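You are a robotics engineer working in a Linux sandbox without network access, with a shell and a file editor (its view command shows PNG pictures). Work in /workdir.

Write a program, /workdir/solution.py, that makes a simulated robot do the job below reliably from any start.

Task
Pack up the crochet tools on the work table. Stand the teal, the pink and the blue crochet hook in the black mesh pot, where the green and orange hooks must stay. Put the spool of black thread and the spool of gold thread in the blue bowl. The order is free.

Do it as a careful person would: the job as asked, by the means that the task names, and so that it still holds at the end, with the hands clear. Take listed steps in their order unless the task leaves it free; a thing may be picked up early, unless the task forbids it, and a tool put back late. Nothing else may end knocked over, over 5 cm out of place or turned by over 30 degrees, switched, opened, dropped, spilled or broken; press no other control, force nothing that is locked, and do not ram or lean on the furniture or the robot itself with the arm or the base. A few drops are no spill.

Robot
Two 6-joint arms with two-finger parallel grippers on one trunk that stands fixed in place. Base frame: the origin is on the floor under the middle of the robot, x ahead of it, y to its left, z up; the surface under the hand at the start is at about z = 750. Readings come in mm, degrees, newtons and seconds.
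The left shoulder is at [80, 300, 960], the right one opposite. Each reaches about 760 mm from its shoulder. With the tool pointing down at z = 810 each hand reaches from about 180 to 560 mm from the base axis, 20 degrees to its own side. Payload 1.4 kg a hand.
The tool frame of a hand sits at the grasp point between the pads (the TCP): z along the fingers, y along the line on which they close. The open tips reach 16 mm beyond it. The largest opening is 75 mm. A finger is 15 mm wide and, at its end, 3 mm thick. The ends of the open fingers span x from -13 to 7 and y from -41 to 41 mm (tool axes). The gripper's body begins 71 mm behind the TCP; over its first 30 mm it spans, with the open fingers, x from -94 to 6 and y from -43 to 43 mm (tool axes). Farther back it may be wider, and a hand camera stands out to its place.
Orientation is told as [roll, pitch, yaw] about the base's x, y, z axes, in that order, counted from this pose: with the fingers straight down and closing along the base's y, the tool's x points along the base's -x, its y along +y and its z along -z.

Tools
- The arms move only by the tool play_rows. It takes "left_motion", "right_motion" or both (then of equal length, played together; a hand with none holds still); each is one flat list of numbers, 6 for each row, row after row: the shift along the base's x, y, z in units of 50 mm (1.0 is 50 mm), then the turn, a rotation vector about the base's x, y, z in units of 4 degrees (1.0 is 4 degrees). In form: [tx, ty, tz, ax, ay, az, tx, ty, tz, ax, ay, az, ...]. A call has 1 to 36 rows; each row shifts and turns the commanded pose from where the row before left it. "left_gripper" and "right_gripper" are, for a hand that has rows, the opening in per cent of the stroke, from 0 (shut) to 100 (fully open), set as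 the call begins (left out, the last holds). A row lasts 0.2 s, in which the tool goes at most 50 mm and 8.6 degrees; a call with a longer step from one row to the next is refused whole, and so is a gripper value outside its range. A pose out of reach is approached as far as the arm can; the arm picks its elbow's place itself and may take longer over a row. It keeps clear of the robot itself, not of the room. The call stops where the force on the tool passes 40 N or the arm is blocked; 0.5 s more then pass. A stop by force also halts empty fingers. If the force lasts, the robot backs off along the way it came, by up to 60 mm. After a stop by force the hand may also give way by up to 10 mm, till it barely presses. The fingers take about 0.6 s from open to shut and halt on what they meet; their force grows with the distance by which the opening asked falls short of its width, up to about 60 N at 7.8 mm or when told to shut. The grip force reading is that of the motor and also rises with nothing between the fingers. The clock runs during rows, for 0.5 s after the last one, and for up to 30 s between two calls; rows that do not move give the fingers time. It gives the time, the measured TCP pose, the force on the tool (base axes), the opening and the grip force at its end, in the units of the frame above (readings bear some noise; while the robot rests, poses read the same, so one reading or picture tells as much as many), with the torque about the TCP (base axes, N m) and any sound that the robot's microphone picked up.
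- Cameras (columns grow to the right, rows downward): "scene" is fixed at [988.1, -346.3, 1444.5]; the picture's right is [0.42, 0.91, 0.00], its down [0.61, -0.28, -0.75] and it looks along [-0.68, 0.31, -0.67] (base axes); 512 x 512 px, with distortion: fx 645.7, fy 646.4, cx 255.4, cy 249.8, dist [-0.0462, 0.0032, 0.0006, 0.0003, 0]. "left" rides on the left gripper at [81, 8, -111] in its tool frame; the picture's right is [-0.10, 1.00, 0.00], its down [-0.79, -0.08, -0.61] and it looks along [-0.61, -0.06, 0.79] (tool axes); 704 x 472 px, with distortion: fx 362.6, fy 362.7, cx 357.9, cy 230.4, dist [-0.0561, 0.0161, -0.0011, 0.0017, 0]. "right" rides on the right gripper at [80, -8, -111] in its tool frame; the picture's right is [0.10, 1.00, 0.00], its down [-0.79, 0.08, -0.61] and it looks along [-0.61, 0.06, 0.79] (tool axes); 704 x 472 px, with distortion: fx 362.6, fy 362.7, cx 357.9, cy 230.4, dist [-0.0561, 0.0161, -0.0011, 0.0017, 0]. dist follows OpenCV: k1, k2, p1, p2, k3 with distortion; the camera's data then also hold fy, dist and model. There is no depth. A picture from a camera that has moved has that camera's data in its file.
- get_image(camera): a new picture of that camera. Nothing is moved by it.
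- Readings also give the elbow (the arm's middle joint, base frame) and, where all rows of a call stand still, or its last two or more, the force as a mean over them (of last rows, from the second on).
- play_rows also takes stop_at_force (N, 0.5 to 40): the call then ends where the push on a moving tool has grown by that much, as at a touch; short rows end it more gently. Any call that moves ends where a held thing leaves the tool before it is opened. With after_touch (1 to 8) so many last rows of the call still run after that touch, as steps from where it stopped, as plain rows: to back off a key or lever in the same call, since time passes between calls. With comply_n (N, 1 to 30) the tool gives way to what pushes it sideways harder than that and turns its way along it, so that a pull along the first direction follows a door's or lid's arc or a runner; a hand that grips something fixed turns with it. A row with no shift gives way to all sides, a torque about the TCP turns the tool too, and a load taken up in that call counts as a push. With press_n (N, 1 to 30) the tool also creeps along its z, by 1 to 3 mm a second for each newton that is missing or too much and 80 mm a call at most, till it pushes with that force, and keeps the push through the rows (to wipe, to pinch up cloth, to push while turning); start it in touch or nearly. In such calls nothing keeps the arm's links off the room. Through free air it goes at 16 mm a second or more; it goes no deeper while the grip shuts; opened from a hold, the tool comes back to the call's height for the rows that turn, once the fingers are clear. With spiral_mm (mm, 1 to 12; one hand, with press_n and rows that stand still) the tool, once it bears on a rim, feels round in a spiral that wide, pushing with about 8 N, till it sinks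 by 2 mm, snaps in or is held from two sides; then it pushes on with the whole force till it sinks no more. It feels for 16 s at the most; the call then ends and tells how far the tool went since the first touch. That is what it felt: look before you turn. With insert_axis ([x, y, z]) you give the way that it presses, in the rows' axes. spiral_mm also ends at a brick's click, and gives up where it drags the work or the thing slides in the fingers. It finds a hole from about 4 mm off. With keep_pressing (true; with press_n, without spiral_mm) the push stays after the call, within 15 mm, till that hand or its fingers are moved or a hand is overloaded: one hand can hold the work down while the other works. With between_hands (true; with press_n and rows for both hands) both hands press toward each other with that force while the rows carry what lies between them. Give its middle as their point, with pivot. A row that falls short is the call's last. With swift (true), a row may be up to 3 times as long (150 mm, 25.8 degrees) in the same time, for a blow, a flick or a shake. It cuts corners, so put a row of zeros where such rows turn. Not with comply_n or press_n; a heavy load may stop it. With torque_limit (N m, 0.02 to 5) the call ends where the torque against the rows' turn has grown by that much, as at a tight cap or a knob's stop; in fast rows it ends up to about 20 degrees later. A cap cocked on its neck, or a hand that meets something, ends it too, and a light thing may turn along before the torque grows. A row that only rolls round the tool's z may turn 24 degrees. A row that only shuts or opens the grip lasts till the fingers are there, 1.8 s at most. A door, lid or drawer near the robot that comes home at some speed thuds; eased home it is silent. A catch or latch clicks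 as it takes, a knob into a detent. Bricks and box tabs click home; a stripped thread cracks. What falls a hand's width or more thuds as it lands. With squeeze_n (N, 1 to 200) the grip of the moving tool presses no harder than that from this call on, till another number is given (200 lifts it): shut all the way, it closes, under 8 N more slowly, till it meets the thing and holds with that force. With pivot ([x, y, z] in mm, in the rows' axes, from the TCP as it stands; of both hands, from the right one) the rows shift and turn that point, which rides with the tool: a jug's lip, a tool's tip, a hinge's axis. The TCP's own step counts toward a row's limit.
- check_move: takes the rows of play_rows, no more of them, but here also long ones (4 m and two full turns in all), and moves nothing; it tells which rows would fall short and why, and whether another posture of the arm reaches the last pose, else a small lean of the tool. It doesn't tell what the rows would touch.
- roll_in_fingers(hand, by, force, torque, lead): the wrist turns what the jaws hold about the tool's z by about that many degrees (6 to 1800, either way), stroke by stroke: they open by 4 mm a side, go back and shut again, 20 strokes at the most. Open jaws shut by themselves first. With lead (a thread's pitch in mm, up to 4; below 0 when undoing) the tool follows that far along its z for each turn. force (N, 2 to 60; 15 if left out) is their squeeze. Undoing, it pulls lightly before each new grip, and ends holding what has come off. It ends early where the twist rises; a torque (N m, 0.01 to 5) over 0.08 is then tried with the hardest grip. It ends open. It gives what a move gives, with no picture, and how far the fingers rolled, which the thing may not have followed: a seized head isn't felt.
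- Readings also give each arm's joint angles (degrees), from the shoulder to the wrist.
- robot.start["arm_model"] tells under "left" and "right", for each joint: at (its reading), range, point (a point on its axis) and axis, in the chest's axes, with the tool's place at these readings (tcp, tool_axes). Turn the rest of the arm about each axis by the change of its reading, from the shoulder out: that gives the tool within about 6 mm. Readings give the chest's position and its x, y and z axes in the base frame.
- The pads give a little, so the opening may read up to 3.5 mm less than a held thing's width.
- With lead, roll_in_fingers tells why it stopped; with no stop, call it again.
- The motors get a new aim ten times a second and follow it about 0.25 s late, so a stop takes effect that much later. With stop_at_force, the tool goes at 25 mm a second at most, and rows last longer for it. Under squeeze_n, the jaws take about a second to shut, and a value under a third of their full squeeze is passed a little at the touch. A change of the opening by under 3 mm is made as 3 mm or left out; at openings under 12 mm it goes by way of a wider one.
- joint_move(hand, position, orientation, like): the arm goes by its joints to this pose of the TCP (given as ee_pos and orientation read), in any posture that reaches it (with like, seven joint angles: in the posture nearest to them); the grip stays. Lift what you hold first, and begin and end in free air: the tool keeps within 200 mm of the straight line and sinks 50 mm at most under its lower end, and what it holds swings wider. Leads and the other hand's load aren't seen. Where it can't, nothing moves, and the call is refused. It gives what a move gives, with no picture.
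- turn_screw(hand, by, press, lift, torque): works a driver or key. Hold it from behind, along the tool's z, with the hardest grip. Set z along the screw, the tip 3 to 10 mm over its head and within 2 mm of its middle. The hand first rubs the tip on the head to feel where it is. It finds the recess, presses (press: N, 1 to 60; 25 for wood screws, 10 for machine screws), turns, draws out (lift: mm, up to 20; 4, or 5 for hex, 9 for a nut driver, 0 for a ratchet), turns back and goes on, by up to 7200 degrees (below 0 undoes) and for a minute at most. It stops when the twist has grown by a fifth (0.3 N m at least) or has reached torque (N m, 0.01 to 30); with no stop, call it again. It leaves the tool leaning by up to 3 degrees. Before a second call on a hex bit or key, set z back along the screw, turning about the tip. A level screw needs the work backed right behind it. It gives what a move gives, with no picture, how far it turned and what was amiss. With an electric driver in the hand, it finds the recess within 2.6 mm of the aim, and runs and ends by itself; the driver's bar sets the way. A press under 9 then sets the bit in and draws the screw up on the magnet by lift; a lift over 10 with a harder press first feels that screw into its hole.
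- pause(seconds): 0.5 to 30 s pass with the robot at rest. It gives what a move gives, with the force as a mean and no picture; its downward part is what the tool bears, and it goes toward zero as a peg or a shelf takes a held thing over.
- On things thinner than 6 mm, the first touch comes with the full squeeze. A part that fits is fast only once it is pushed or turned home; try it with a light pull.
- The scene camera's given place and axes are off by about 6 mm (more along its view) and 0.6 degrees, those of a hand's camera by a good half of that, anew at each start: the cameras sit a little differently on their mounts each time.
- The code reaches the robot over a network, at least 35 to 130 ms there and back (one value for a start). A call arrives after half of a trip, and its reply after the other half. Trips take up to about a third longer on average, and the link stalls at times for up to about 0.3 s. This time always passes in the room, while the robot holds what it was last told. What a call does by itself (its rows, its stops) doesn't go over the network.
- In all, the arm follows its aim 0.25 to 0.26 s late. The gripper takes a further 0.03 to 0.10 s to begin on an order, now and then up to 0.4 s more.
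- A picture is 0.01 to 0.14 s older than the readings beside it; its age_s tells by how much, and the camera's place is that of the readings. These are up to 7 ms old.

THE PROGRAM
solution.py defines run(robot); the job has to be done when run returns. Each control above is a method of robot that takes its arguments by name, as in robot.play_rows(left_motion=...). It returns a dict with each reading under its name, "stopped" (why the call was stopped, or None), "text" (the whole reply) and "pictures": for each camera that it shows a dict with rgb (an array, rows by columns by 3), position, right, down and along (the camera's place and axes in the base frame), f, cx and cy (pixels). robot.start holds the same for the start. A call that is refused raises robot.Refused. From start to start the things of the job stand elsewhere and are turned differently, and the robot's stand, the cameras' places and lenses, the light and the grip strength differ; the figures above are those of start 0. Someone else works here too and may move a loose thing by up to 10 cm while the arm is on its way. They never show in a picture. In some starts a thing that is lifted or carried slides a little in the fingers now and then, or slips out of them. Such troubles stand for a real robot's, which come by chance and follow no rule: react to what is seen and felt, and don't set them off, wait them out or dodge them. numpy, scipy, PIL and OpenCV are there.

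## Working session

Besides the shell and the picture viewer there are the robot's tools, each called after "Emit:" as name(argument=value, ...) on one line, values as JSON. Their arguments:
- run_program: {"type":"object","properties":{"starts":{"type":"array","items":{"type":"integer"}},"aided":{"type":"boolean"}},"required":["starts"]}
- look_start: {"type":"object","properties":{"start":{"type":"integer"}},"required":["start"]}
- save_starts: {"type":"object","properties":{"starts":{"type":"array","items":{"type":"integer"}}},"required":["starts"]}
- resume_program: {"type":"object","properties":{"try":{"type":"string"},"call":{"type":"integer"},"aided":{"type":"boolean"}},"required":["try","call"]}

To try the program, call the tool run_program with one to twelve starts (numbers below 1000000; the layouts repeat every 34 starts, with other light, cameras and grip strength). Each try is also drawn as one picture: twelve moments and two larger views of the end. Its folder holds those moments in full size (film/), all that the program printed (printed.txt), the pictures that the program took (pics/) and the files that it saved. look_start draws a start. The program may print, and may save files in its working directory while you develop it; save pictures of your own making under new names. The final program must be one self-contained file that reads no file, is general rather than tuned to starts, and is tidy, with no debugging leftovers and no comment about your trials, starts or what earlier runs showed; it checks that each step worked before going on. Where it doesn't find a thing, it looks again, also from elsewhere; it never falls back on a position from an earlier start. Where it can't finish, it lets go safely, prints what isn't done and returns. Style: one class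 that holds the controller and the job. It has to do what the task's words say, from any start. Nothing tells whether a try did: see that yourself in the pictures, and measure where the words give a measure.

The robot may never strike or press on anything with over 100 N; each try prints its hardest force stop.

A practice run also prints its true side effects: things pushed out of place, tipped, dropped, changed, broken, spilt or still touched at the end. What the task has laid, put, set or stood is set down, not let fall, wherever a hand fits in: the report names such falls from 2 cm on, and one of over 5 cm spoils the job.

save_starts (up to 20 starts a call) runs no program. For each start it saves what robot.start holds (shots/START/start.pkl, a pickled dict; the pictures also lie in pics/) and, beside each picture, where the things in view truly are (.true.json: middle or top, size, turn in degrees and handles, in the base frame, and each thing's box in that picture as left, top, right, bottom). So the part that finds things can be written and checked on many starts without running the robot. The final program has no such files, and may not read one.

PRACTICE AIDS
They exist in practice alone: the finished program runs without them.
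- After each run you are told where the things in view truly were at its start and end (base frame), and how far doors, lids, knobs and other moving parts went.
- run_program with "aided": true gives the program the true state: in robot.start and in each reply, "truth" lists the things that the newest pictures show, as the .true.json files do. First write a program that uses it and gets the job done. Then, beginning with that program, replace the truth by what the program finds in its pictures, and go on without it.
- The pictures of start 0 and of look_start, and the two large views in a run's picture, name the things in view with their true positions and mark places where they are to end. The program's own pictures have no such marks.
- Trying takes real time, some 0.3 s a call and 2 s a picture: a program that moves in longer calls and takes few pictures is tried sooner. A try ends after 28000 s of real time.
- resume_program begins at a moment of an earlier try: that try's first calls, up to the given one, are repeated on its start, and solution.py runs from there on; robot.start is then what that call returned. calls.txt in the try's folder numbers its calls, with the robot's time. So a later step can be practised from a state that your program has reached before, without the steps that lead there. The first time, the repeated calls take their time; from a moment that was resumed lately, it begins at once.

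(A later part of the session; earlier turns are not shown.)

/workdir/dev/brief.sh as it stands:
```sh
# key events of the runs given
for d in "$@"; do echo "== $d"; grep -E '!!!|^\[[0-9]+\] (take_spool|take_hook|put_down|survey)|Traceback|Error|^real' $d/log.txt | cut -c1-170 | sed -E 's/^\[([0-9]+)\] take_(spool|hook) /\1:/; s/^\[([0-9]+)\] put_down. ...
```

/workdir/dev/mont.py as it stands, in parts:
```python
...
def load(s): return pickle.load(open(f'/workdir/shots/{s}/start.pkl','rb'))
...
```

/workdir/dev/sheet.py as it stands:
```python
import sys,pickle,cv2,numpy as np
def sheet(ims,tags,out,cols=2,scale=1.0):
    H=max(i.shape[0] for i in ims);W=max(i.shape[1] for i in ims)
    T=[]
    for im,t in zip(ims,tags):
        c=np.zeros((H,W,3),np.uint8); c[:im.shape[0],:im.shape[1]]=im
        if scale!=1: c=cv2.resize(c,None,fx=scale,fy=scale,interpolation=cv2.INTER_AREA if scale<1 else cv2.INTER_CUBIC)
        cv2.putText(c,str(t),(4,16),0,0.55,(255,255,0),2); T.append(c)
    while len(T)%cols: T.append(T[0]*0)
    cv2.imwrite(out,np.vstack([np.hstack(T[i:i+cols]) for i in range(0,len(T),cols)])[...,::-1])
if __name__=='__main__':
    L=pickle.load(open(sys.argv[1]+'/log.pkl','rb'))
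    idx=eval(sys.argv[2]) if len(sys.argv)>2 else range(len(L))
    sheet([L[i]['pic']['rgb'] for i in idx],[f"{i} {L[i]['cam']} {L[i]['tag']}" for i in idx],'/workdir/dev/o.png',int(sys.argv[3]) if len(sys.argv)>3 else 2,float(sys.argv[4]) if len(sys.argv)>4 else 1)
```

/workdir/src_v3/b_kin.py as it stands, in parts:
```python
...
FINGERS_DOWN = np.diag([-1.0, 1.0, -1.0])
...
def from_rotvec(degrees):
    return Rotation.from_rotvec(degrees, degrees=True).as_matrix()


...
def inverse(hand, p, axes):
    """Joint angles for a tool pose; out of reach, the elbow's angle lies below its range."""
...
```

Emit:
run_program(starts=[20,9,31,12,0,3])

```text
start 20: the program ran to its end; ended at 548 s after 238 calls; force stops 0; side effects: none; picture: runs/032_start20/film.png
truly, at the start (base frame, mm): crochet hook middle [570.0, 174.0, 752.0], turned 90.0 degrees; hook pot middle [670.0, -170.0, 799.0], turned 0.0 degrees; crochet hook middle [474.0, -8.0, 752.0], turned -87.0 degrees; crochet hook middle [542.0, 204.0, 753.0], turned 100.0 degrees; thread spool middle [724.0, 180.0, 778.0], turned 124.0 degrees; sorting bowl middle [578.0, 9.0, 773.0], turned 92.0 degrees; thread spool middle [749.0, 131.0, 778.0], turned -14.0 degrees; crochet hook middle [661.0, -160.0, 817.0], turned 95.0 degrees; crochet hook middle [677.0, -159.0, 817.0], turned 96.0 degrees; wool needle middle [615.0, 90.0, 751.0], turned 158.0 degrees; fringed eye patch middle [746.0, 329.0, 752.0], its own corners [[631.0, 276.0, 752.0], [828.0, 224.0, 752.0], [865.0, 366.0, 752.0], [673.0, 441.0, 752.0]], 100% lying open; yarn end middle [742.0, -162.0, 751.0]; yarn skein middle [703.0, 59.0, 770.0]; banded yarn skein middle [712.0, -45.0, 774.0]
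truly, at the end (base frame, mm): crochet hook middle [677.0, -181.0, 816.0], turned -98.0 degrees; hook pot middle [670.0, -170.0, 799.0], turned 0.0 degrees; crochet hook middle [680.0, -148.0, 823.0], turned 117.0 degrees; crochet hook middle [663.0, -186.0, 822.0], turned 120.0 degrees; thread spool middle [588.0, 4.0, 782.0], turned 105.0 degrees; sorting bowl middle [578.0, 9.0, 773.0], turned 92.0 degrees; thread spool middle [562.0, 18.0, 782.0], turned -32.0 degrees; crochet hook middle [661.0, -160.0, 817.0], turned 95.0 degrees; crochet hook middle [672.0, -159.0, 816.0], turned 99.0 degrees
All is packed.

start 9: the program ran to its end; ended at 840 s after 353 calls; force stops 0; side effects: none; picture: runs/032_start9/film.png
truly, at the start (base frame, mm): crochet hook middle [510.0, 104.0, 752.0], turned 85.0 degrees; hook pot middle [620.0, -220.0, 799.0], turned 0.0 degrees; crochet hook middle [424.0, -145.0, 752.0], turned -95.0 degrees; crochet hook middle [455.0, 130.0, 753.0], turned 96.0 degrees; thread spool middle [654.0, 85.0, 778.0], turned -114.0 degrees; sorting bowl middle [512.0, -50.0, 773.0], turned 91.0 degrees; thread spool middle [698.0, 138.0, 778.0], turned -70.0 degrees; crochet hook middle [611.0, -210.0, 817.0], turned 95.0 degrees; crochet hook middle [627.0, -209.0, 817.0], turned 96.0 degrees; fringed eye patch middle [696.0, 279.0, 752.0], its own corners [[581.0, 226.0, 752.0], [778.0, 174.0, 752.0], [815.0, 316.0, 752.0], [623.0, 391.0, 752.0]], 100% lying open; yarn end middle [692.0, -212.0, 751.0]; wool needle middle [565.0, 40.0, 751.0], turned 158.0 degrees; banded yarn skein middle [662.0, -95.0, 774.0]; part-used yarn skein middle [736.0, -128.0, 769.0]; yarn skein middle [653.0, 9.0, 770.0]; yarn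 tangle middle [760.0, -62.0, 762.0]
truly, at the end (base frame, mm): crochet hook middle [606.0, -200.0, 822.0], turned -108.0 degrees; hook pot middle [620.0, -220.0, 799.0], turned 0.0 degrees; crochet hook middle [422.0, -59.0, 752.0], turned -91.0 degrees; crochet hook middle [604.0, -209.0, 820.0], turned -91.0 degrees; thread spool middle [524.0, -55.0, 782.0], turned -119.0 degrees; sorting bowl middle [512.0, -50.0, 773.0], turned 91.0 degrees; thread spool middle [497.0, -39.0, 782.0], turned -101.0 degrees; crochet hook middle [615.0, -210.0, 817.0], turned 90.0 degrees; crochet hook middle [627.0, -209.0, 817.0], turned 96.0 degrees; fringed eye patch middle [696.0, 279.0, 752.0], its own corners [[581.0, 226.0, 752.0], [778.0, 174.0, 752.0], [815.0, 316.0, 752.0], [623.0, 391.0, 752.0]], 100% lying open; wool needle middle [565.0, 40.0, 751.0], turned 158.0 degrees
Looking again, because not yet in its place: the pink hook.
Looking again, because the right arm's move was cut short (stopped in row 10 (right hand): the held thing left the tool; the commanded pose is now the measured one).
Looking again, because the pink hook is not between the fingers.
Looking again, because the right arm's move was cut short (stopped in row 10 (right hand): the held thing left the tool; the commanded pose is now the measured one).
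Not done, or not seen in its place: the pink hook.

start 31: the program ran to its end; ended at 508 s after 221 calls; force stops 0; side effects: none; picture: runs/032_start31/film.png
truly, at the start (base frame, mm): crochet hook middle [570.0, 174.0, 752.0], turned 90.0 degrees; hook pot middle [670.0, -170.0, 799.0], turned 0.0 degrees; crochet hook middle [466.0, 164.0, 752.0], turned 88.0 degrees; crochet hook middle [548.0, 57.0, 753.0], turned -10.0 degrees; thread spool middle [773.0, 25.0, 778.0], turned -84.0 degrees; sorting bowl middle [560.0, -40.0, 773.0], turned 0.0 degrees; thread spool middle [769.0, 127.0, 778.0], turned 114.0 degrees; crochet hook middle [661.0, -160.0, 817.0], turned 95.0 degrees; crochet hook middle [677.0, -159.0, 817.0], turned 96.0 degrees; wool needle middle [615.0, 90.0, 751.0], turned 158.0 degrees; fringed eye patch middle [746.0, 329.0, 752.0], its own corners [[631.0, 276.0, 752.0], [828.0, 224.0, 752.0], [865.0, 366.0, 752.0], [673.0, 441.0, 752.0]], 100% lying open; yarn end middle [742.0, -162.0, 751.0]; yarn skein middle [703.0, 59.0, 770.0]; banded yarn skein middle [712.0, -45.0, 774.0]
truly, at the end (base frame, mm): crochet hook middle [675.0, -183.0, 816.0], turned 70.0 degrees; hook pot middle [670.0, -170.0, 799.0], turned 0.0 degrees; crochet hook middle [659.0, -160.0, 818.0], turned -89.0 degrees; crochet hook middle [653.0, -183.0, 820.0], turned 97.0 degrees; thread spool middle [582.0, -40.0, 782.0], turned -88.0 degrees; sorting bowl middle [565.0, -40.0, 773.0], turned -2.0 degrees; thread spool middle [547.0, -31.0, 782.0], turned 94.0 degrees; crochet hook middle [664.0, -160.0, 817.0], turned 91.0 degrees; crochet hook middle [673.0, -159.0, 816.0], turned 98.0 degrees; wool needle middle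 [615.0, 90.0, 751.0], turned 158.0 degrees
All is packed.

start 12: the program ran to its end; ended at 672 s after 286 calls; force stops 0; side effects: none; picture: runs/032_start12/film.png
truly, at the start (base frame, mm): crochet hook middle [570.0, 124.0, 752.0], turned 90.0 degrees; hook pot middle [670.0, -220.0, 799.0], turned 0.0 degrees; crochet hook middle [468.0, 14.0, 752.0], turned -80.0 degrees; crochet hook middle [530.0, 95.0, 753.0], turned 90.0 degrees; thread spool middle [780.0, -28.0, 778.0], turned 113.0 degrees; sorting bowl middle [587.0, -63.0, 773.0], turned -90.0 degrees; thread spool middle [734.0, 91.0, 778.0], turned -108.0 degrees; crochet hook middle [661.0, -210.0, 817.0], turned 95.0 degrees; crochet hook middle [677.0, -209.0, 817.0], turned 96.0 degrees; wool needle middle [615.0, 40.0, 751.0], turned 158.0 degrees; fringed eye patch middle [746.0, 279.0, 752.0], its own corners [[631.0, 226.0, 752.0], [828.0, 174.0, 752.0], [865.0, 316.0, 752.0], [673.0, 391.0, 752.0]], 100% lying open; yarn end middle [742.0, -212.0, 751.0]; banded yarn skein middle [712.0, -95.0, 774.0]; part-used yarn skein middle [786.0, -128.0, 769.0]; yarn skein middle [703.0, 9.0, 770.0]
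truly, at the end (base frame, mm): crochet hook middle [672.0, -233.0, 816.0], turned 62.0 degrees; hook pot middle [670.0, -220.0, 799.0], turned 0.0 degrees; crochet hook middle [653.0, -205.0, 821.0], turned 74.0 degrees; crochet hook middle [682.0, -209.0, 819.0], turned -86.0 degrees; thread spool middle [790.0, -54.0, 771.0], turned 132.0 degrees; sorting bowl middle [587.0, -63.0, 773.0], turned -90.0 degrees; thread spool middle [592.0, -74.0, 782.0], turned -140.0 degrees; crochet hook middle [665.0, -210.0, 817.0], turned 91.0 degrees; crochet hook middle [672.0, -209.0, 816.0], turned 95.0 degrees
Looking again, because the black spool is not between the fingers.
Looking again, because not yet in its place: the black spool.
Not done, or not seen in its place: the black spool.

start 0: the program ran to its end; ended at 458 s after 201 calls; force stops 0; side effects: none; picture: runs/032_start0/film.png
truly, at the start (base frame, mm): crochet hook middle [460.0, 104.0, 752.0], turned 97.0 degrees; hook pot middle [570.0, -270.0, 799.0], turned 0.0 degrees; crochet hook middle [386.0, -252.0, 752.0], turned -90.0 degrees; crochet hook middle [371.0, -84.0, 753.0], turned -85.0 degrees; thread spool middle [674.0, -76.0, 778.0], turned 114.0 degrees; sorting bowl middle [473.0, -145.0, 773.0], turned 93.0 degrees; thread spool middle [510.0, 39.0, 778.0], turned 123.0 degrees; crochet hook middle [561.0, -260.0, 817.0], turned 95.0 degrees; crochet hook middle [577.0, -259.0, 817.0], turned 96.0 degrees; yarn end middle [642.0, -262.0, 751.0]; banded yarn skein middle [612.0, -145.0, 774.0]; fringed eye patch middle [646.0, 229.0, 752.0], its own corners [[531.0, 176.0, 752.0], [728.0, 124.0, 752.0], [765.0, 266.0, 752.0], [573.0, 341.0, 752.0]],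 100% lying open; part-used yarn skein middle [686.0, -178.0, 769.0]; wool needle middle [515.0, -10.0, 751.0], turned 158.0 degrees; yarn skein middle [603.0, -41.0, 770.0]; yarn tangle middle [710.0, -112.0, 762.0]
truly, at the end (base frame, mm): crochet hook middle [556.0, -251.0, 822.0], turned -105.0 degrees; hook pot middle [570.0, -270.0, 799.0], turned 0.0 degrees; crochet hook middle [582.0, -256.0, 819.0], turned 104.0 degrees; crochet hook middle [554.0, -260.0, 820.0], turned -90.0 degrees; thread spool middle [483.0, -136.0, 782.0], turned 106.0 degrees; sorting bowl middle [473.0, -145.0, 773.0], turned 93.0 degrees; thread spool middle [468.0, -154.0, 782.0], turned 130.0 degrees; crochet hook middle [565.0, -260.0, 817.0], turned 90.0 degrees; crochet hook middle [575.0, -259.0, 816.0], turned 97.0 degrees; yarn end middle [642.0, -262.0, 751.0]; banded yarn skein middle [612.0, -145.0, 774.0]; fringed eye patch middle [646.0, 229.0, 752.0], its own corners [[531.0, 176.0, 752.0], [728.0, 124.0, 752.0], [765.0, 266.0, 752.0], [573.0, 341.0, 752.0]], 100% lying open; wool needle middle [515.0, -10.0, 751.0], turned 158.0 degrees; part-used yarn skein middle [686.0, -178.0, 769.0]
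All is packed.

start 3: the program ran to its end; ended at 705 s after 295 calls; force stops 0; side effects: none; picture: runs/032_start3/film.png
truly, at the start (base frame, mm): crochet hook middle [470.0, 74.0, 752.0], turned 90.0 degrees; hook pot middle [570.0, -270.0, 799.0], turned 0.0 degrees; crochet hook middle [390.0, 25.0, 752.0], turned 90.0 degrees; crochet hook middle [430.0, 45.0, 753.0], turned 90.0 degrees; thread spool middle [660.0, 10.0, 778.0], turned 61.0 degrees; sorting bowl middle [475.0, -131.0, 773.0], turned -79.0 degrees; thread spool middle [642.0, 65.0, 778.0], turned 82.0 degrees; crochet hook middle [561.0, -260.0, 817.0], turned 95.0 degrees; crochet hook middle [577.0, -259.0, 817.0], turned 96.0 degrees; yarn end middle [642.0, -262.0, 751.0]; banded yarn skein middle [612.0, -145.0, 774.0]; fringed eye patch middle [646.0, 229.0, 752.0], its own corners [[531.0, 176.0, 752.0], [728.0, 124.0, 752.0], [765.0, 266.0, 752.0], [573.0, 341.0, 752.0]], 100% lying open; part-used yarn skein middle [686.0, -178.0, 769.0]; wool needle middle [515.0, -10.0, 751.0], turned 158.0 degrees; yarn skein middle [603.0, -41.0, 770.0]; yarn tangle middle [710.0, -112.0, 762.0]
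truly, at the end (base frame, mm): crochet hook middle [582.0, -256.0, 820.0], turned -59.0 degrees; hook pot middle [570.0, -270.0, 799.0], turned 0.0 degrees; crochet hook middle [559.0, -259.0, 817.0], turned -91.0 degrees; crochet hook middle [584.0, -250.0, 823.0], turned -62.0 degrees; thread spool middle [483.0, -133.0, 782.0], turned 52.0 degrees; sorting bowl middle [475.0, -131.0, 773.0], turned -79.0 degrees; thread spool middle [456.0, -131.0, 782.0], turned 53.0 degrees; crochet hook middle [565.0, -260.0, 817.0], turned 90.0 degrees; crochet hook middle [575.0, -259.0, 816.0], turned 97.0 degrees; yarn end middle [642.0, -262.0, 751.0]; banded yarn skein middle [612.0, -145.0, 774.0]; fringed eye patch middle [646.0, 229.0, 752.0], its own corners [[531.0, 176.0, 752.0], [728.0, 124.0, 752.0], [765.0, 266.0, 752.0], [573.0, 341.0, 752.0]], 100% lying open; wool needle middle [515.0, -10.0, 751.0], turned 158.0 degrees; part-used yarn skein middle [686.0, -178.0, 769.0]
Looking again, because the right arm's move was cut short (stopped in row 8 (right hand): the held thing left the tool; the commanded pose is now the measured one).
Looking again, because the right arm's move was cut short (stopped in row 11 (right hand): the held thing left the tool; the commanded pose is now the measured one).
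All is packed.
```

```bash
cd /workdir; sh dev/brief.sh runs/032_start9 runs/032_start12 runs/032_start3; grep -n "pink" runs/032_start9/log.txt | cut -c1-220 | head -90
```

```text
== runs/032_start9
0:SURVEY 35:black 60:gold 87:teal 131:pink 134:pink 134:blue 169:SURVEY 200:pink !!! [209] play: the right arm's move was cut short (stopped in row 10 (right hand): the held thing left the tool; the commanded pose is now the measured one) 215:SURVEY 247:pink !!! [255] check_grip: the pink hook is not between the fingers 261:SURVEY 293:pink !!! [305] play: the right arm's move was cut short (stopped in row 10 (right hand): the held thing left the tool; the commanded pose is now the measured one) 311:SURVEY real 1281.8814570903778 cpu 550.867155485 
== runs/032_start12
0:SURVEY 35:black !!! [47] check_grip: the black spool is not between the fingers 53:SURVEY 85:black 85:gold 111:teal 121:LAY 129:teal 166:pink 200:blue 209:LAY 217:blue 255:SURVEY 286:black real 876.5736854076385 cpu 297.380802154 
== runs/032_start3
0:SURVEY 35:black 60:gold 87:teal !!! [96] play: the right arm's move was cut short (stopped in row 8 (right hand): the held thing left the tool; the commanded pose is now the measured one) 102:SURVEY 134:teal !!! [146] play: the right arm's move was cut short (stopped in row 11 (right hand): the held thing left the tool; the commanded pose is now the measured one) 152:SURVEY 184:pink 216:blue 252:teal real 960.7731168270111 cpu 313.385747466 
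10: identify pink -> <ends=[429.7,-59.3,752.2,418.,-207.9,752.2] score=0.98 share=1.00>
26:  find_hook pink -> <ends=[799.4,36.,752.2,948.,24.3,752.2] score=0.21 share=0.68>
78:  find_hook pink -> <ends=[906.7,143.6,752.2,784.9,57.7,752.2] score=0.20 share=1.00>
128:  find_hook pink -> <ends=[795.9,272.8,752.2,670.,352.4,752.2] score=0.26 share=0.57>
199:[131] take_hook pink
200: insertion_styles pink -> .
201: plan_hook_pick right pink -> None
202: plan_relay pink -> <left p[678.8,346.9,766.9] hd-32 pit38 yt0 c25.3 opening=28.00 style=[-1.,38.,2.5]>
203: [131] approach pink <left p[678.8,346.9,766.9] hd-32 pit38 yt0 c25.3 opening=28.00 style=[-1.,38.,2.5]>
206:  find_hook pink -> <ends=[792.7,166.3,752.2,788.5,17.4,752.2] score=0.28 share=0.56>
208:take_hook pink -> True
210:[134] take_hook pink
211: insertion_styles pink -> .
212: plan_hook_pick right pink -> None
213: plan_relay pink -> None
214:take_hook pink -> False
224:  find_hook pink -> <ends=[747.5,294.8,752.2,891.9,331.4,752.2] score=0.09 share=0.13>
291: identify pink -> <ends=[429.6,-60.,752.2,418.,-208.5,752.2] score=0.98 share=1.00>
296:[200] take_hook pink
297: insertion_styles pink -> .
298: plan_hook_pick right pink -> <right p[419.2,-193.1,766.7] hd86 pit12 yt0 c2.5 opening=28.00 style=[1.,12.,1.3]>
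299: [200] approach pink <right p[419.2,-193.1,766.7] hd86 pit12 yt0 c2.5 opening=28.00 style=[1.,12.,1.3]>
302:  find_hook pink -> <ends=[428.5,-60.,752.2,417.1,-208.5,752.2] score=0.64 share=0.64>
303:  plan_hook_pick right pink {(np.float64(1.0), np.float64(12.0)):0} -> <right p[418.3,-193.1,766.7] hd86 pit12 yt0 c1.2 opening=28.00 style=[1.,12.,0.]>
304: approach pink <right p[419.2,-193.1,766.7] hd86 pit12 yt0 c2.5 opening=28.00 style=[1.,12.,1.3]> -> <right p[418.3,-193.1,766.7] hd86 pit12 yt0 c1.2 opening=28.00 style=[1.,12.,0.]>
305: [202] grasp pink <right p[418.3,-193.1,766.7] hd86 pit12 yt0 c1.2 opening=28.00 style=[1.,12.,0.]> False
326: identify pink -> <ends=[427.8,-70.,752.2,428.8,-218.9,752.2] score=0.98 share=1.00>
331:[247] take_hook pink
332: insertion_styles pink -> .
333: plan_hook_pick right pink -> <right p[428.7,-203.5,766.7] hd90 pit12 yt0 c2.4 opening=28.00 style=[1.,12.,1.3]>
334: [247] approach pink <right p[428.7,-203.5,766.7] hd90 pit12 yt0 c2.4 opening=28.00 style=[1.,12.,1.3]>
337:  find_hook pink -> <ends=[426.9,-70.8,752.2,428.1,-219.8,752.2] score=0.65 share=0.66>
338:  plan_hook_pick right pink {(np.float64(1.0), np.float64(12.0)):0} -> <right p[428.,-204.3,766.7] hd90 pit12 yt0 c1.1 opening=28.00 style=[1.,12.,0.]>
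339: approach pink <right p[428.7,-203.5,766.7] hd90 pit12 yt0 c2.4 opening=28.00 style=[1.,12.,1.3]> -> <right p[428.,-204.3,766.7] hd90 pit12 yt0 c1.1 opening=28.00 style=[1.,12.,0.]>
340: [249] grasp pink <right p[428.,-204.3,766.7] hd90 pit12 yt0 c1.1 opening=28.00 style=[1.,12.,0.]> False
347:!!! [255] check_grip: the pink hook is not between the fingers
361: identify pink -> <ends=[425.,17.8,752.2,426.5,-131.2,752.2] score=0.97 share=1.00>
366:[293] take_hook pink
367: insertion_styles pink -> .
368: plan_hook_pick right pink -> <right p[425.2,3.2,766.] hd91 pit0 yt0 c2.7 opening=28.00 style=[1.,0.,1.3]>
369: [293] approach pink <right p[425.2,3.2,766.] hd91 pit0 yt0 c2.7 opening=28.00 style=[1.,0.,1.3]>
372:  find_hook pink -> <ends=[425.1,-129.4,752.2,424.5,19.6,752.2] score=0.54 share=0.55>
373:  plan_hook_pick right pink {(np.float64(1.0), np.float64(0.0)):0} -> <right p[424.6,5.1,766.] hd-90 pit0 yt0 c1.4 opening=28.00 style=[1.,0.,0.]>
374: approach pink <right p[425.2,3.2,766.] hd91 pit0 yt0 c2.7 opening=28.00 style=[1.,0.,1.3]> -> <right p[424.6,5.1,766.] hd-90 pit0 yt0 c1.4 opening=28.00 style=[1.,0.,0.]>
375: [295] grasp pink <right p[424.6,5.1,766.] hd-90 pit0 yt0 c1.4 opening=28.00 style=[1.,0.,0.]> False
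398: identify pink -> <ends=[421.2,-123.4,752.2,422.6,25.6,752.2] score=0.97 share=1.00>
```

```bash
cd /workdir; sed -n 1,60p runs/032_start12/log.txt | cut -c1-230; cat dev/pic.py
```

```text
[0] survey 
[33] take_stock 
 fit_rim bowl [588.,-69.5,796.] [1.,0.,0.,1.,0.,0.] -> <centre=[591.,-64.4,796.] score=0.68>
 find_vessel bowl -> <centre=[591.,-64.4,796.] score=0.68>
 fit_rim pot [672.,-221.,848.] [1.,0.,0.,1.,0.,0.] -> <centre=[672.8,-221.2,848.] score=0.74>
 find_vessel pot -> <centre=[672.8,-221.2,848.] score=0.74>
 identify gold -> <ends=[738.8,88.4,750.,738.8,88.4,806.] score=0.40>
 identify black -> <ends=[786.6,-30.,750.,786.6,-30.,806.] score=0.46>
 identify teal -> <ends=[572.7,47.5,752.,572.9,196.5,752.] score=0.77 share=1.00>
 identify pink -> <ends=[457.6,85.6,752.2,484.3,-61.,752.2] score=0.95 share=1.00>
 identify blue -> <ends=[532.7,167.1,753.,533.,18.1,753.] score=0.81 share=1.00>
 identify green -> <ends=[674.6,-168.2,878.2,683.,-252.9,755.9] score=0.64 share=1.00>
 identify orange -> <ends=[667.2,-254.1,755.8,659.5,-170.2,878.7] score=0.84 share=1.00>
park  -> None
[35] take_spool black
 plan_spool_pick left black -> None
 plan_spool_pick right black -> <right p[783.9,-36.2,804.] hd33 pit76 yt-46 c21.7 opening=46.00>
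 plan_spool_drop right black [31.4,40.4,18.5,-5.,0.,5.] True -> <right p[614.5,-70.6,815.7] hd24 pit72 yt-42 c4.8 ends=[613.6,-63.8,761.8,618.4,-65.,817.6]>
 [35] approach black <right p[783.9,-36.2,804.] hd33 pit76 yt-46 c24.1 opening=46.00>
  [36] set_opening right 60 -> at[331.1,-339.3,984.4] err[1.1,0.7,-0.6] rot0.3 w60.0 g0 F[2.4,-0.2,1.2]
  [37] travel right -> at[770.1,-25.7,848.9] err[-0.8,-0.9,2.3] rot0.2 w60.0 g0 F[-7.7,-2.5,2.7]
  [38] photo #15 right
  aim_at_spool black [786.6,-30.,750.,786.6,-30.,806.] -> <ends=[785.8,-29.8,749.1,785.8,-29.8,805.1] score=0.51>
  find_hook teal -> <ends=[959.9,372.7,752.,1064.5,478.8,752.] score=0.00 share=0.17>
  find_hook pink -> <ends=[962.7,199.,752.2,841.5,112.4,752.2] score=0.19 share=0.61>
  find_hook blue -> None
  plan_spool_pick right black -> <right p[783.1,-36.1,804.2] hd33 pit74 yt-46 c20.2 opening=46.00>
 approach black <right p[783.9,-36.2,804.] hd33 pit76 yt-46 c24.1 opening=46.00> -> <right p[783.1,-36.1,804.2] hd33 pit74 yt-46 c20.2 opening=46.00>
 [38] grasp black <right p[783.1,-36.1,804.2] hd33 pit74 yt-46 c20.2 opening=46.00>
  [39] set_opening right 46.00 -> at[770.9,-25.7,849.3] err[-0.1,-1.,2.8] rot0.3 w46.1 g0 F[-4.6,-2.2,2.7]
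  [40] glide right [769.9,-25.2,821.] -> at[771.6,-24.8,823.7] err[1.8,0.3,2.8] rot0.7 w46.1 g0 F[-9.5,-2.9,1.9]
  [41] glide right [776.5,-30.6,812.6] -> at[776.1,-30.3,812.5] err[-0.3,0.3,0.] rot0.3 w46.1 g0 F[-11.,-3.7,3.1]
  [42] glide right [783.1,-36.1,804.2] -> at[781.7,-35.7,799.4] err[-1.4,0.4,-4.7] rot0.5 w46.1 g0 F[-11.5,-5.1,2.8]
  [43] photo #16 right
  range_spool [785.8,-29.8,778.] -> <middle=[785.9,-34.5,778.7] score=0.18>
  [46] settle right 2.00 -> at[783.6,-36.4,806.8] err[0.5,-0.3,2.7] rot0.4 w46.1 g0 F[-5.1,-2.6,0.1]
  [47] set_opening right 0 7 -> at[785.8,-36.4,813.7] err[2.7,-0.3,9.6] rot1.3 w0.0 g33 F[-1.7,0.6,-0.8]
!!! [47] check_grip: the black spool is not between the fingers
[47] recover 
 [49] set_opening right 46.00 -> at[787.1,-35.7,819.5] err[4.1,0.4,15.4] rot1.7 w45.6 g0 F[1.7,0.1,-0.7]
 [51] glide right [770.9,-25.6,848.9] -> at[770.7,-26.4,842.6] err[-0.2,-0.8,-6.3] rot0.8 w45.6 g0 F[11.1,4.4,-3.]
 [52] travel right -> at[330.,-340.8,985.5] err[0.1,-0.8,0.6] rot0.2 w45.6 g0 F[2.8,0.1,1.]
[53] survey 
[85] take_stock 
 fit_rim bowl [589.5,-69.5,796.] [1.,0.,0.,1.,0.,0.] -> <centre=[590.6,-64.6,796.] score=0.66>
 find_vessel bowl -> <centre=[590.6,-64.6,796.] score=0.66>
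 fit_rim pot [672.,-221.,848.] [1.,0.,0.,1.,0.,0.] -> <centre=[672.3,-221.4,848.] score=0.76>
 find_vessel pot -> <centre=[672.3,-221.4,848.] score=0.76>
 identify gold -> <ends=[739.7,88.3,750.,739.7,88.3,806.] score=0.46>
 identify black -> <ends=[782.7,-33.7,759.1,799.5,-79.9,786.] score=0.24>
 identify teal -> <ends=[572.9,196.1,752.,572.8,47.1,752.] score=0.76 share=1.00>
 identify pink -> <ends=[457.7,86.2,752.2,484.2,-60.4,752.2] score=0.93 share=1.00>
 identify blue -> <ends=[532.9,166.8,753.,532.9,17.8,753.] score=0.77 share=1.00>
 identify green -> <ends=[682.8,-252.6,755.9,674.4,-168.,878.3] score=0.53 share=1.00>
 identify orange -> <ends=[666.9,-254.,755.8,659.4,-170.,878.6] score=0.82 share=1.00>
park  -> None
[85] take_spool black
 plan_spool_pick left black -> None
 plan_spool_pick right black -> None
take_spool black -> False
# pic.py RUN idx,idx,... [cols] [scale] : contact sheet of the program's photos
from core import *
from sheet import sheet
def photos(d):
    return sorted((f for f in glob.glob(d+'/pics/*.png') if not os.path.basename(f).startswith('000_')),key=lambda f:int(os.path.basename(f).split('_')[0]))
if __name__=='__main__':
    ims=[];tags=[]
    for spec in sys.argv[1].split('+'):
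        d,idx=spec.split(':'); F=photos('/workdir/runs/'+d)
        for i in map(int,idx.split(',')): ims.append(cv2.imread(F[i])[...,::-1]); tags.append(f'{d} #{i}')
    sheet(ims,tags,'/workdir/dev/o.png',int(sys.argv[2]) if len(sys.argv)>2 else 2,float(sys.argv[3]) if len(sys.argv)>3 else 1)
```

```bash
cd /workdir; cat runs/0[23]*/log.txt | grep -E "find_hook (teal|pink|blue) -> <ends=\[[^,]*,[^,]*,75[23]\.?[0-9]?,[^,]*,[^,]*,75[23]\.?[0-9]?\]" | python -c "
import sys,re,numpy as np
R=[]
for l in sys.stdin:
    m=re.search(r'find_hook (\w+) -> <ends=\[(.*?)\] score=([-\d.]+) share=([\d.]+)',l); e=eval('['+m.group(2)+']'); s,h=float(m.group(3)),float(m.group(4))
    if h>0.2: R.append((s/h,h,m.group(1),(e[0]+e[3])/2,(e[1]+e[4])/2))
r=np.array([x[0] for x in R]); print(np.histogram(r,np.arange(0,1.11,0.1)))
for x in sorted(R):
    if 0.4<x[0]<0.85: print('%.2f %.2f %s %.0f %.0f'%x)
"
```

```text
Traceback (most recent call last):
  File "<string>", line 5, in <module>
    m=re.search(r'find_hook (\w+) -> <ends=\[(.*?)\] score=([-\d.]+) share=([\d.]+)',l); e=eval('['+m.group(2)+']'); s,h=float(m.group(3)),float(m.group(4))
                                                                                                    ^^^^^^^
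AttributeError: 'NoneType' object has no attribute 'group'
```

```bash
cd /workdir/dev; cat > t37.py <<'E'
from core import *
d='/workdir/runs/'+sys.argv[1]; hand=sys.argv[2]; a,b=map(int,sys.argv[3:5])
start,calls=pickle.load(open(d+'/rec.pkl','rb'))
def rp(r): return np.array(r[hand+'_ee_pos']), Rotation.from_euler('xyz',r[hand+'_orientation'],degrees=True).as_matrix()@FINGERS_DOWN
p,ax=rp(start)
for i,(n,kw,r) in enumerate(calls[:b]):
    rows=np.reshape(kw.get(hand+'_motion',[]),(-1,6))
    for row in rows: p=p+50*row[:3]; ax=from_rotvec(4*row[3:])@ax
    if n=='joint_move' and kw['hand']==hand: p=np.array(kw['position']); ax=Rotation.from_euler('xyz',kw['orientation'],degrees=True).as_matrix()@FINGERS_DOWN
    if r.get('stopped') and len(rows): p,ax=rp(r)
    if i>=a-1 and hand+'_ee_pos' in r:
        q=inverse(hand,p,ax); qm=inverse(hand,*rp(r))
        print(i+1,n,len(rows),'t %.1f'%r['clock'],'cmd',p,'meas-cmd',rp(r)[0]-p,'qcmd',q,'dq',qm-q,'F',r[hand+'_wrist_force'])
E
python t37.py 032_start12 right 37 51; echo; python t37.py 032_start31 left 37 50; python pic.py 032_start12:15,16 2
```

```text
37 play_rows 24 t 97.8 cmd [760.7 -27.1 865.6] meas-cmd [-1.8  0.7  4.6] qcmd [ 20.8  77.7  44.5 -22.3  76.8 -48.4] dq [ 0.1 -1.2  1.2  0.1  0.2  0.4] F [-7.7, -2.5, 2.7]
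39 play_rows 4 t 101.9 cmd [760.7 -27.1 865.6] meas-cmd [-1.1  0.6  5.1] qcmd [ 20.8  77.7  44.5 -22.3  76.8 -48.4] dq [ 0.1 -1.   0.9 -0.   0.3  0.5] F [-4.6, -2.2, 2.7]
40 play_rows 6 t 103.7 cmd [758.4 -24.3 835.6] meas-cmd [1.8 0.  9.3] qcmd [ 21.1  81.4  41.5 -20.4  76.9 -49. ] dq [-0.  -0.6  0.3 -0.9  0.2  0.4] F [-9.5, -2.9, 1.9]
41 play_rows 6 t 105.6 cmd [764.3 -32.5 824.9] meas-cmd [1.  1.7 8.8] qcmd [ 20.2  84.4  37.2 -18.4  76.2 -49.2] dq [ 0.2 -0.7  0.2 -0.3  0.5  0.4] F [-11.0, -3.7, 3.1]
42 play_rows 6 t 107.4 cmd [770.9 -38.4 816.5] meas-cmd [-0.1  2.1  4.1] qcmd [ 19.5  88.4  31.1 -16.5  75.3 -49.4] dq [ 0.2 -0.4  0.3 -0.3  0.4  0.5] F [-11.5, -5.1, 2.8]
44 play_rows 3 t 109.1 cmd [773.4 -38.6 827.8] meas-cmd [-1.3  1.6 -5. ] qcmd [ 19.4  87.6  31.1 -16.8  75.5 -49.5] dq [ 0.2  0.6 -0.6  0.5  0.2  0.3] F [11.2, 4.9, -4.0]
45 play_rows 3 t 110.3 cmd [773.  -38.4 830.8] meas-cmd [ -3.3   0.6 -14.4] qcmd [ 19.5  86.8  32.4 -17.6  75.6 -49. ] dq [ 0.1  1.  -0.2  0.7  0.  -0.1] F [-1.4, -0.2, -1.4]
46 play_rows 3 t 111.6 cmd [776.  -36.8 843.3] meas-cmd [ -3.6  -0.1 -15.2] qcmd [ 19.6  86.6  31.  -17.5  76.  -48.7] dq [ 0.1  0.6  0.7  0.3 -0.1 -0.1] F [-5.1, -2.6, 0.1]
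47 play_rows 7 t 116.2 cmd [776.  -36.8 843.3] meas-cmd [-1.6 -0.2 -8.2] qcmd [ 19.6  86.6  31.  -17.5  76.  -48.7] dq [-0.   0.5  0.3 -0.2 -0.1  0.1] F [-1.7, 0.6, -0.8]
48 play_rows 5 t 117.9 cmd [776.  -36.8 843.3] meas-cmd [-1.5 -0.2 -8. ] qcmd [ 19.6  86.6  31.  -17.5  76.  -48.7] dq [-0.   0.5  0.2 -0.1 -0.1  0.1] F [-0.9, -0.3, -1.3]
49 play_rows 4 t 119.7 cmd [776.  -36.8 843.3] meas-cmd [-0.4  0.4 -2.3] qcmd [ 19.6  86.6  31.  -17.5  76.  -48.7] dq [ 0.   0.3 -0.2  0.2 -0.1  0.1] F [1.7, 0.1, -0.7]
50 joint_move 0 t 120.5 cmd [776.  -36.8 843.3] meas-cmd [-0.4  0.4 -2.3] qcmd [ 19.6  86.6  31.  -17.5  76.  -48.7] dq [ 0.   0.3 -0.2  0.2 -0.1  0.1] F [0.9, 0.5, -0.4]
51 play_rows 9 t 123.0 cmd [757.8 -21.5 874.1] meas-cmd [  0.6  -2.5 -10.3] qcmd [ 21.4  76.3  45.7 -22.5  77.4 -47.7] dq [-0.2  1.2 -1.   0.9 -0.2 -0.2] F [11.1, 4.4, -3.0]

37 play_rows 21 t 93.9 cmd [753.6  20.5 857.9] meas-cmd [0.8 2.3 7.1] qcmd [ 22.5  79.   35.7  -9.   86.7 -22.7] dq [-0.1 -0.9  0.3  0.4  0.3  0.2] F [-7.0, 3.5, 2.0]
38 play_rows 3 t 95.0 cmd [753.7  22.  853.7] meas-cmd [1.4 1.3 8.9] qcmd [ 22.4  79.4  35.8  -9.1  86.6 -22.7] dq [-0.1 -0.8 -0.   0.3  0.2  0.3] F [-9.4, 3.6, 1.6]
40 play_rows 4 t 99.0 cmd [753.7  22.  853.7] meas-cmd [1.6 1.5 9. ] qcmd [ 22.4  79.4  35.8  -9.1  86.6 -22.7] dq [-0.1 -0.7 -0.1  0.4  0.2  0. ] F [-7.0, 2.8, 1.7]
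41 play_rows 6 t 100.8 cmd [752.7  22.8 825.9] meas-cmd [-0.5  2.1  3. ] qcmd [ 22.4  82.4  35.7 -11.9  86.9 -22.3] dq [-0.1 -0.9  0.8  0.6  0.  -0.2] F [-8.5, 3.7, 1.9]
42 play_rows 6 t 102.5 cmd [759.4  32.5 819.4] meas-cmd [ 0.9 -4.   8.2] qcmd [ 21.4  84.6  33.4 -12.4  86.3 -22.6] dq [ 0.3 -0.1 -1.1  0.6  0.2  0.1] F [-13.7, 4.6, 3.8]
43 play_rows 6 t 104.3 cmd [759.7  38.5 804.6] meas-cmd [ 0.8 -3.1  6.9] qcmd [ 20.9  86.3  32.6 -12.6  85.9 -23. ] dq [ 0.3 -0.1 -1.1  0.8  0.3  0.3] F [-4.1, 0.5, 1.1]
45 play_rows 7 t 108.1 cmd [759.7  38.5 804.6] meas-cmd [ 2.  -4.2  9.6] qcmd [ 20.9  86.3  32.6 -12.6  85.9 -23. ] dq [ 0.2  0.1 -1.6  0.6 -0.1  0.1] F [2.5, -1.1, 0.1]
46 play_rows 11 t 110.9 cmd [761.9  36.7 889.8] meas-cmd [  0.5  -1.1 -13.3] qcmd [ 20.9  76.8  33.4  -4.9  85.8 -23. ] dq [ 0.   2.6 -3.1  1.5 -0.2  0.1] F [6.3, -3.3, -2.2]
47 play_rows 15 t 115.4 cmd [564.  -33.9 888.9] meas-cmd [  2.2   2.9 -10.5] qcmd [ 34.8  40.5 101.4 -33.3  89.3 -20. ] dq [-0.4  1.3 -0.7  0.6 -0.1 -0.1] F [6.7, -3.3, -1.5]
50 play_rows 8 t 117.7 cmd [561.6 -35.3 839.9] meas-cmd [2.6 0.8 6.2] qcmd [ 35.   47.4 102.6 -41.2  89.2 -20.2] dq [-0.2 -0.7 -0.6  1.5 -0.  -0. ] F [0.2, 0.0, 1.2]
```

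```bash
cd /workdir; cat runs/0[23]*/log.txt | grep -E "find_hook (teal|pink|blue) -> <ends=\[[^,]*,[^,]*,75[23]\.?[0-9]?,[^,]*,[^,]*,75[23]\.?[0-9]?\] score=.* share" | python -c "
import sys,re,numpy as np
R=[]
for l in sys.stdin:
    m=re.search(r'find_hook (\w+) -> <ends=\[(.*?)\] score=([-\d.]+) share=([\d.]+)',l); e=eval('['+m.group(2)+']'); s,h=float(m.group(3)),float(m.group(4))
    if h>0.2: R.append((s/h,h,m.group(1),(e[0]+e[3])/2,(e[1]+e[4])/2))
r=np.array([x[0] for x in R]); print(np.histogram(r,np.arange(0,1.11,0.1))[0])
print('; '.join('%.2f %.2f %s %.0f %.0f'%x for x in sorted(R) if 0.42<x[0]<0.8))
"
```

```text
Traceback (most recent call last):
  File "<string>", line 5, in <module>
    m=re.search(r'find_hook (\w+) -> <ends=\[(.*?)\] score=([-\d.]+) share=([\d.]+)',l); e=eval('['+m.group(2)+']'); s,h=float(m.group(3)),float(m.group(4))
                                                                                                    ^^^^^^^
AttributeError: 'NoneType' object has no attribute 'group'
```

View /workdir/dev/o.png

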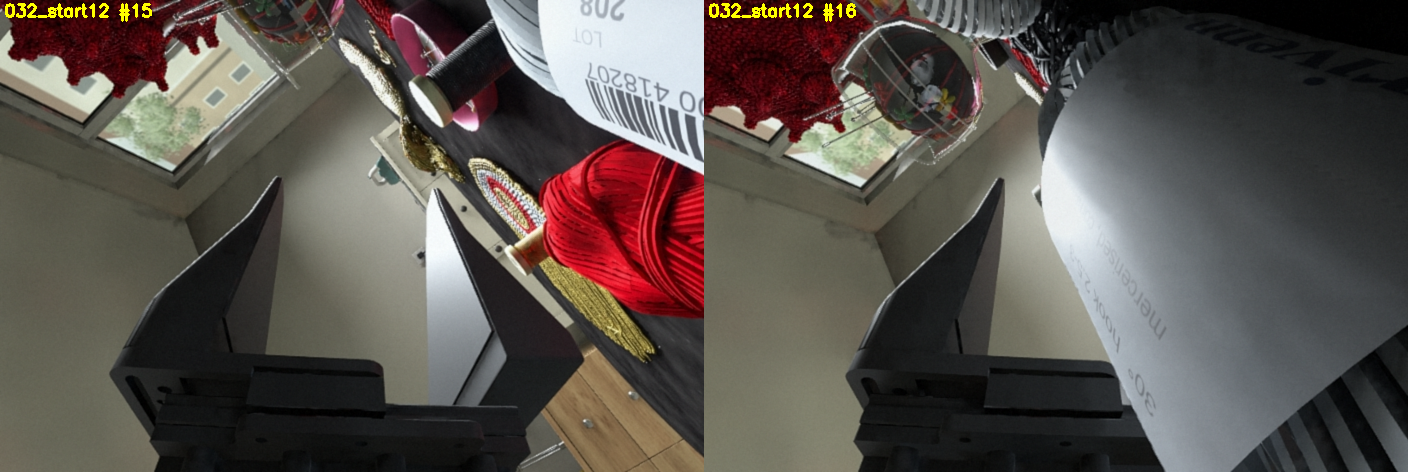

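```bash
cd /workdir; for d in runs/019* runs/02[2-5]* runs/03*; do grep -A14 -E "\] grasp (black|gold)" $d/log.txt | python -c "
import sys,re
t=sys.stdin.read()
for b in re.split(r'(?=\] grasp )',t)[1:]:
    m=re.search(r'grasp (\w+) <(\w+) p(\[.*?\]) hd(\S+) pit(\d+) yt(\S+) c(\S+)',b)
    if int(m.group(5))<60: continue
    e=re.findall(r'(glide|settle|set_opening) .*?err\[.*?,.*?,(.*?)\] rot\S+ w(\S+)',b)
    print('$d'[5:],*m.groups(),' '.join(f'{a[:3]}:{z}' for a,z,w in e[1:]),e[-1][2])
"; done; cat runs/0[23]*/log.txt | python -c "
import sys,re,numpy as np
R=[]
for l in sys.stdin:
    m=re.search(r'find_hook (\w+) -> <ends=\[(.*?)\] score=([-\d.]+) share=([\d.]+)',l)
    if not m: continue
    e=eval('['+m.group(2)+']'); s,h=float(m.group(3)),float(m.group(4))
    if h>0.2 and e[2]<754 and e[5]<754: R.append((s/h,h,m.group(1),(e[0]+e[3])/2,(e[1]+e[4])/2))
r=np.array([x[0] for x in R]); print(np.histogram(r,np.arange(0,1.11,0.1))[0])
print('; '.join('%.2f %.2f %s %.0f %.0f'%x for x in sorted(R) if 0.42<x[0]<0.8))
"
```

```text
019_start12 black right [780.8,-40.8,802.3] 33 76 -46 18.0 gli:-0.5 gli:2.8 gli:0.4 set:7.6 set:0.7 gli:-12.5 45.9
019_start31 black left [765.4,38.2,801.] -24 72 23 11.9 gli:0.4 gli:2.2 gli:-1.6 set:1.9 gli:-10.9 17.9
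019_start7 black right [752.5,-34.7,801.5] 13 72 30 15.8 gli:0.8 gli:-1.7 gli:1.8 set:5.8 gli:-5.5 19.0
019_start8 black right [745.4,-26.4,801.4] 9 66 0 5.6 gli:9.7 gli:-3.6 gli:2.7 set:-2.1 set:-4.8 gli:-5. 18.4
022_start13 black left [658.7,91.8,800.2] -65 61 0 1.9 gli:2.5 gli:-3.3 gli:0.9 set:-2.1 gli:-9. 19.1
022_start19 black left [708.7,36.7,799.6] -25 64 0 1.7 gli:2.4 gli:0.3 gli:-2.2 set:-1.4 set:-3.3 gli:-8.5 18.8
022_start19 gold left [708.3,103.4,800.2] 3 61 0 2.1 gli:-1.4 gli:0.7 gli:-2.7 gli:-10.2 45.4
022_start19 gold left [709.4,102.8,800.2] 3 61 0 2.1 gli:-3.9 gli:5.1 gli:-1.2 gli:-8.4 45.4
022_start22 black left [690.9,133.9,800.2] -2 61 0 3.5 gli:2.9 gli:0.1 gli:-5.2 set:-0.8 set:-0.6 gli:-9. 19.0
022_start23 black left [736.6,143.1,799.6] -13 64 0 2.9 gli:1.4 gli:-2.4 gli:0.6 set:3.4 gli:-10.8 19.1
023_start17 black right [711.,-16.3,803.7] 16 64 0 2.9 gli:-1.6 gli:1.9 gli:1.6 set:-1.1 set:-1.6 gli:-11.1 19.2
023_start17 gold right [677.3,46.3,799.6] 26 64 0 1.7 gli:-0.4 gli:2.7 gli:-1.2 set:-1.4 gli:-9.5 19.1
023_start18 black left [696.7,87.5,800.2] -32 61 0 1.4 gli:2.2 gli:-4.4 gli:2.7 set:-1.9 set:-1. gli:-9.1 19.2
023_start5 black left [758.6,86.2,804.4] -20 70 8 7.8 gli:3.4 gli:1.2 gli:-2. set:-3.1 set:-3.4 gli:-9.9 19.1
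023_start5 gold right [735.3,20.2,804.7] 28 68 0 5.2 gli:2.2 gli:3.9 gli:0.7 set:-0.8 gli:-2.7 19.1
024_start21 black left [700.5,27.3,800.2] -10 61 0 2.3 gli:1.2 gli:-3.9 gli:1.2 set:1.2 gli:-12.1 19.4
024_start26 black left [710.5,52.8,795.5] -28 61 0 1.0 gli:2.2 gli:-0.7 gli:1. set:-1.6 gli:-8.3 18.7
024_start27 gold left [739.6,96.2,799.3] -17 66 0 1.8 gli:1.5 gli:-2.6 gli:0.8 set:3.8 gli:-6.8 19.0
024_start29 black right [712.5,-37.6,799.6] 9 64 0 2.6 gli:2.8 gli:0.7 gli:-3. set:-2.1 set:-0.9 gli:-12.4 19.1
025_start1 black left [710.4,47.7,800.2] -21 61 0 1.4 gli:1.2 gli:-3.7 gli:5.3 set:0.4 set:-2.7 gli:-7.9 19.0
025_start30 black left [728.7,86.3,799.3] -18 66 0 2.6 gli:1.1 gli:-2.1 gli:0.1 set:2.5 gli:-10. 19.2
025_start32 black left [696.6,86.3,800.2] -11 61 0 1.6 gli:-8. gli:5.2 gli:3.2 set:1.4 set:-0.7 gli:-9.6 19.0
025_start4 black left [707.6,9.7,799.6] -21 64 0 1.7 gli:1.4 gli:-1.8 gli:-2.2 set:-1.3 set:1.6 gli:-10.2 19.1
031_start15 black right [709.,-77.4,800.2] 32 61 0 3.1 gli:-1.4 gli:-0.3 gli:0.9 set:-0.2 gli:-8.4 19.5
031_start20 gold left [738.,128.5,804.7] -11 68 0 3.0 gli:-2.8 gli:-0.1 gli:3.9 set:0.4 set:-0.4 gli:-9.7 45.6
031_start25 black right [733.,-33.3,805.1] 19 66 0 9.8 gli:0.4 gli:-0.6 gli:3.8 gli:-1.7 set:-0.8 set:-0.9 gli:-8.4 19.2
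031_start7 black right [752.2,-33.6,801.5] 18 72 30 16.5 gli:-1.3 gli:-0.6 gli:1.6 set:5.4 gli:-9.1 19.5
031_start7 gold right [673.8,15.9,805.1] 14 66 0 2.9 gli:1.5 gli:-4.3 gli:5. set:-0. set:-1.5 gli:-10.9 19.2
031_start8 black right [744.8,-25.4,801.4] 9 66 0 5.5 gli:-4.4 gli:4.3 gli:0.7 set:-1.4 gli:-7.8 19.2
032_start12 black right [783.1,-36.1,804.2] 33 74 -46 20.2 gli:2.8 gli:0. gli:-4.7 set:2.7 set:9.6 set:15.4 gli:-6.3 45.6
032_start12 gold left [734.8,90.1,795.2] -17 64 0 2.6 gli:-2.2 gli:1.6 gli:0.6 set:-1.5 gli:-11.4 19.4
032_start20 gold left [742.3,129.9,803.2] -11 68 0 3.5 gli:0.7 gli:0.3 gli:2.1 gli:2.1 set:-0.5 set:-0.7 gli:-9.1 19.1
032_start31 black left [765.,37.9,801.] -24 72 23 16.9 gli:-5.3 gli:4.3 gli:-0.6 set:2. gli:-6.8 19.0
032_start31 gold left [767.,131.3,800.4] -13 66 0 2.6 gli:6.3 gli:-4.5 gli:5.2 set:-1.2 set:-2.3 gli:-10.3 19.4
[  1  11  36  16   5   9   7  15  33 171  75]
0.46 0.57 pink 733 312; 0.46 0.57 pink 733 313; 0.46 0.37 pink 922 147; 0.47 0.34 pink 919 116; 0.48 0.96 pink 907 83; 0.50 0.50 pink 839 -38; 0.50 0.56 pink 791 92; 0.51 0.35 pink 881 128; 0.52 0.52 pink 733 315; 0.53 0.34 pink 761 205; 0.54 1.00 pink 876 82; 0.57 1.00 pink 476 47; 0.57 0.35 pink 854 190; 0.58 0.38 pink 921 147; 0.62 0.21 pink 758 20; 0.64 0.66 pink 426 43; 0.66 0.32 pink 881 30; 0.66 0.35 pink 855 55; 0.69 0.42 pink 875 11; 0.69 0.52 pink 437 33; 0.70 1.00 pink 434 87; 0.70 0.61 pink 853 108; 0.74 0.90 teal 553 164; 0.75 0.83 pink 394 23; 0.75 0.44 pink 435 87; 0.76 0.99 pink 393 20; 0.76 0.99 pink 470 -89; 0.76 0.58 pink 907 170; 0.77 0.30 pink 479 -23; 0.77 0.39 pink 481 -163; 0.77 0.92 teal 553 162; 0.78 1.00 pink 436 74; 0.78 0.91 blue 549 59; 0.78 0.60 blue 514 114; 0.79 0.24 blue 556 33; 0.79 0.97 pink 457 42grep: runs/030_start9/log.txt: No such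 file or directory
```

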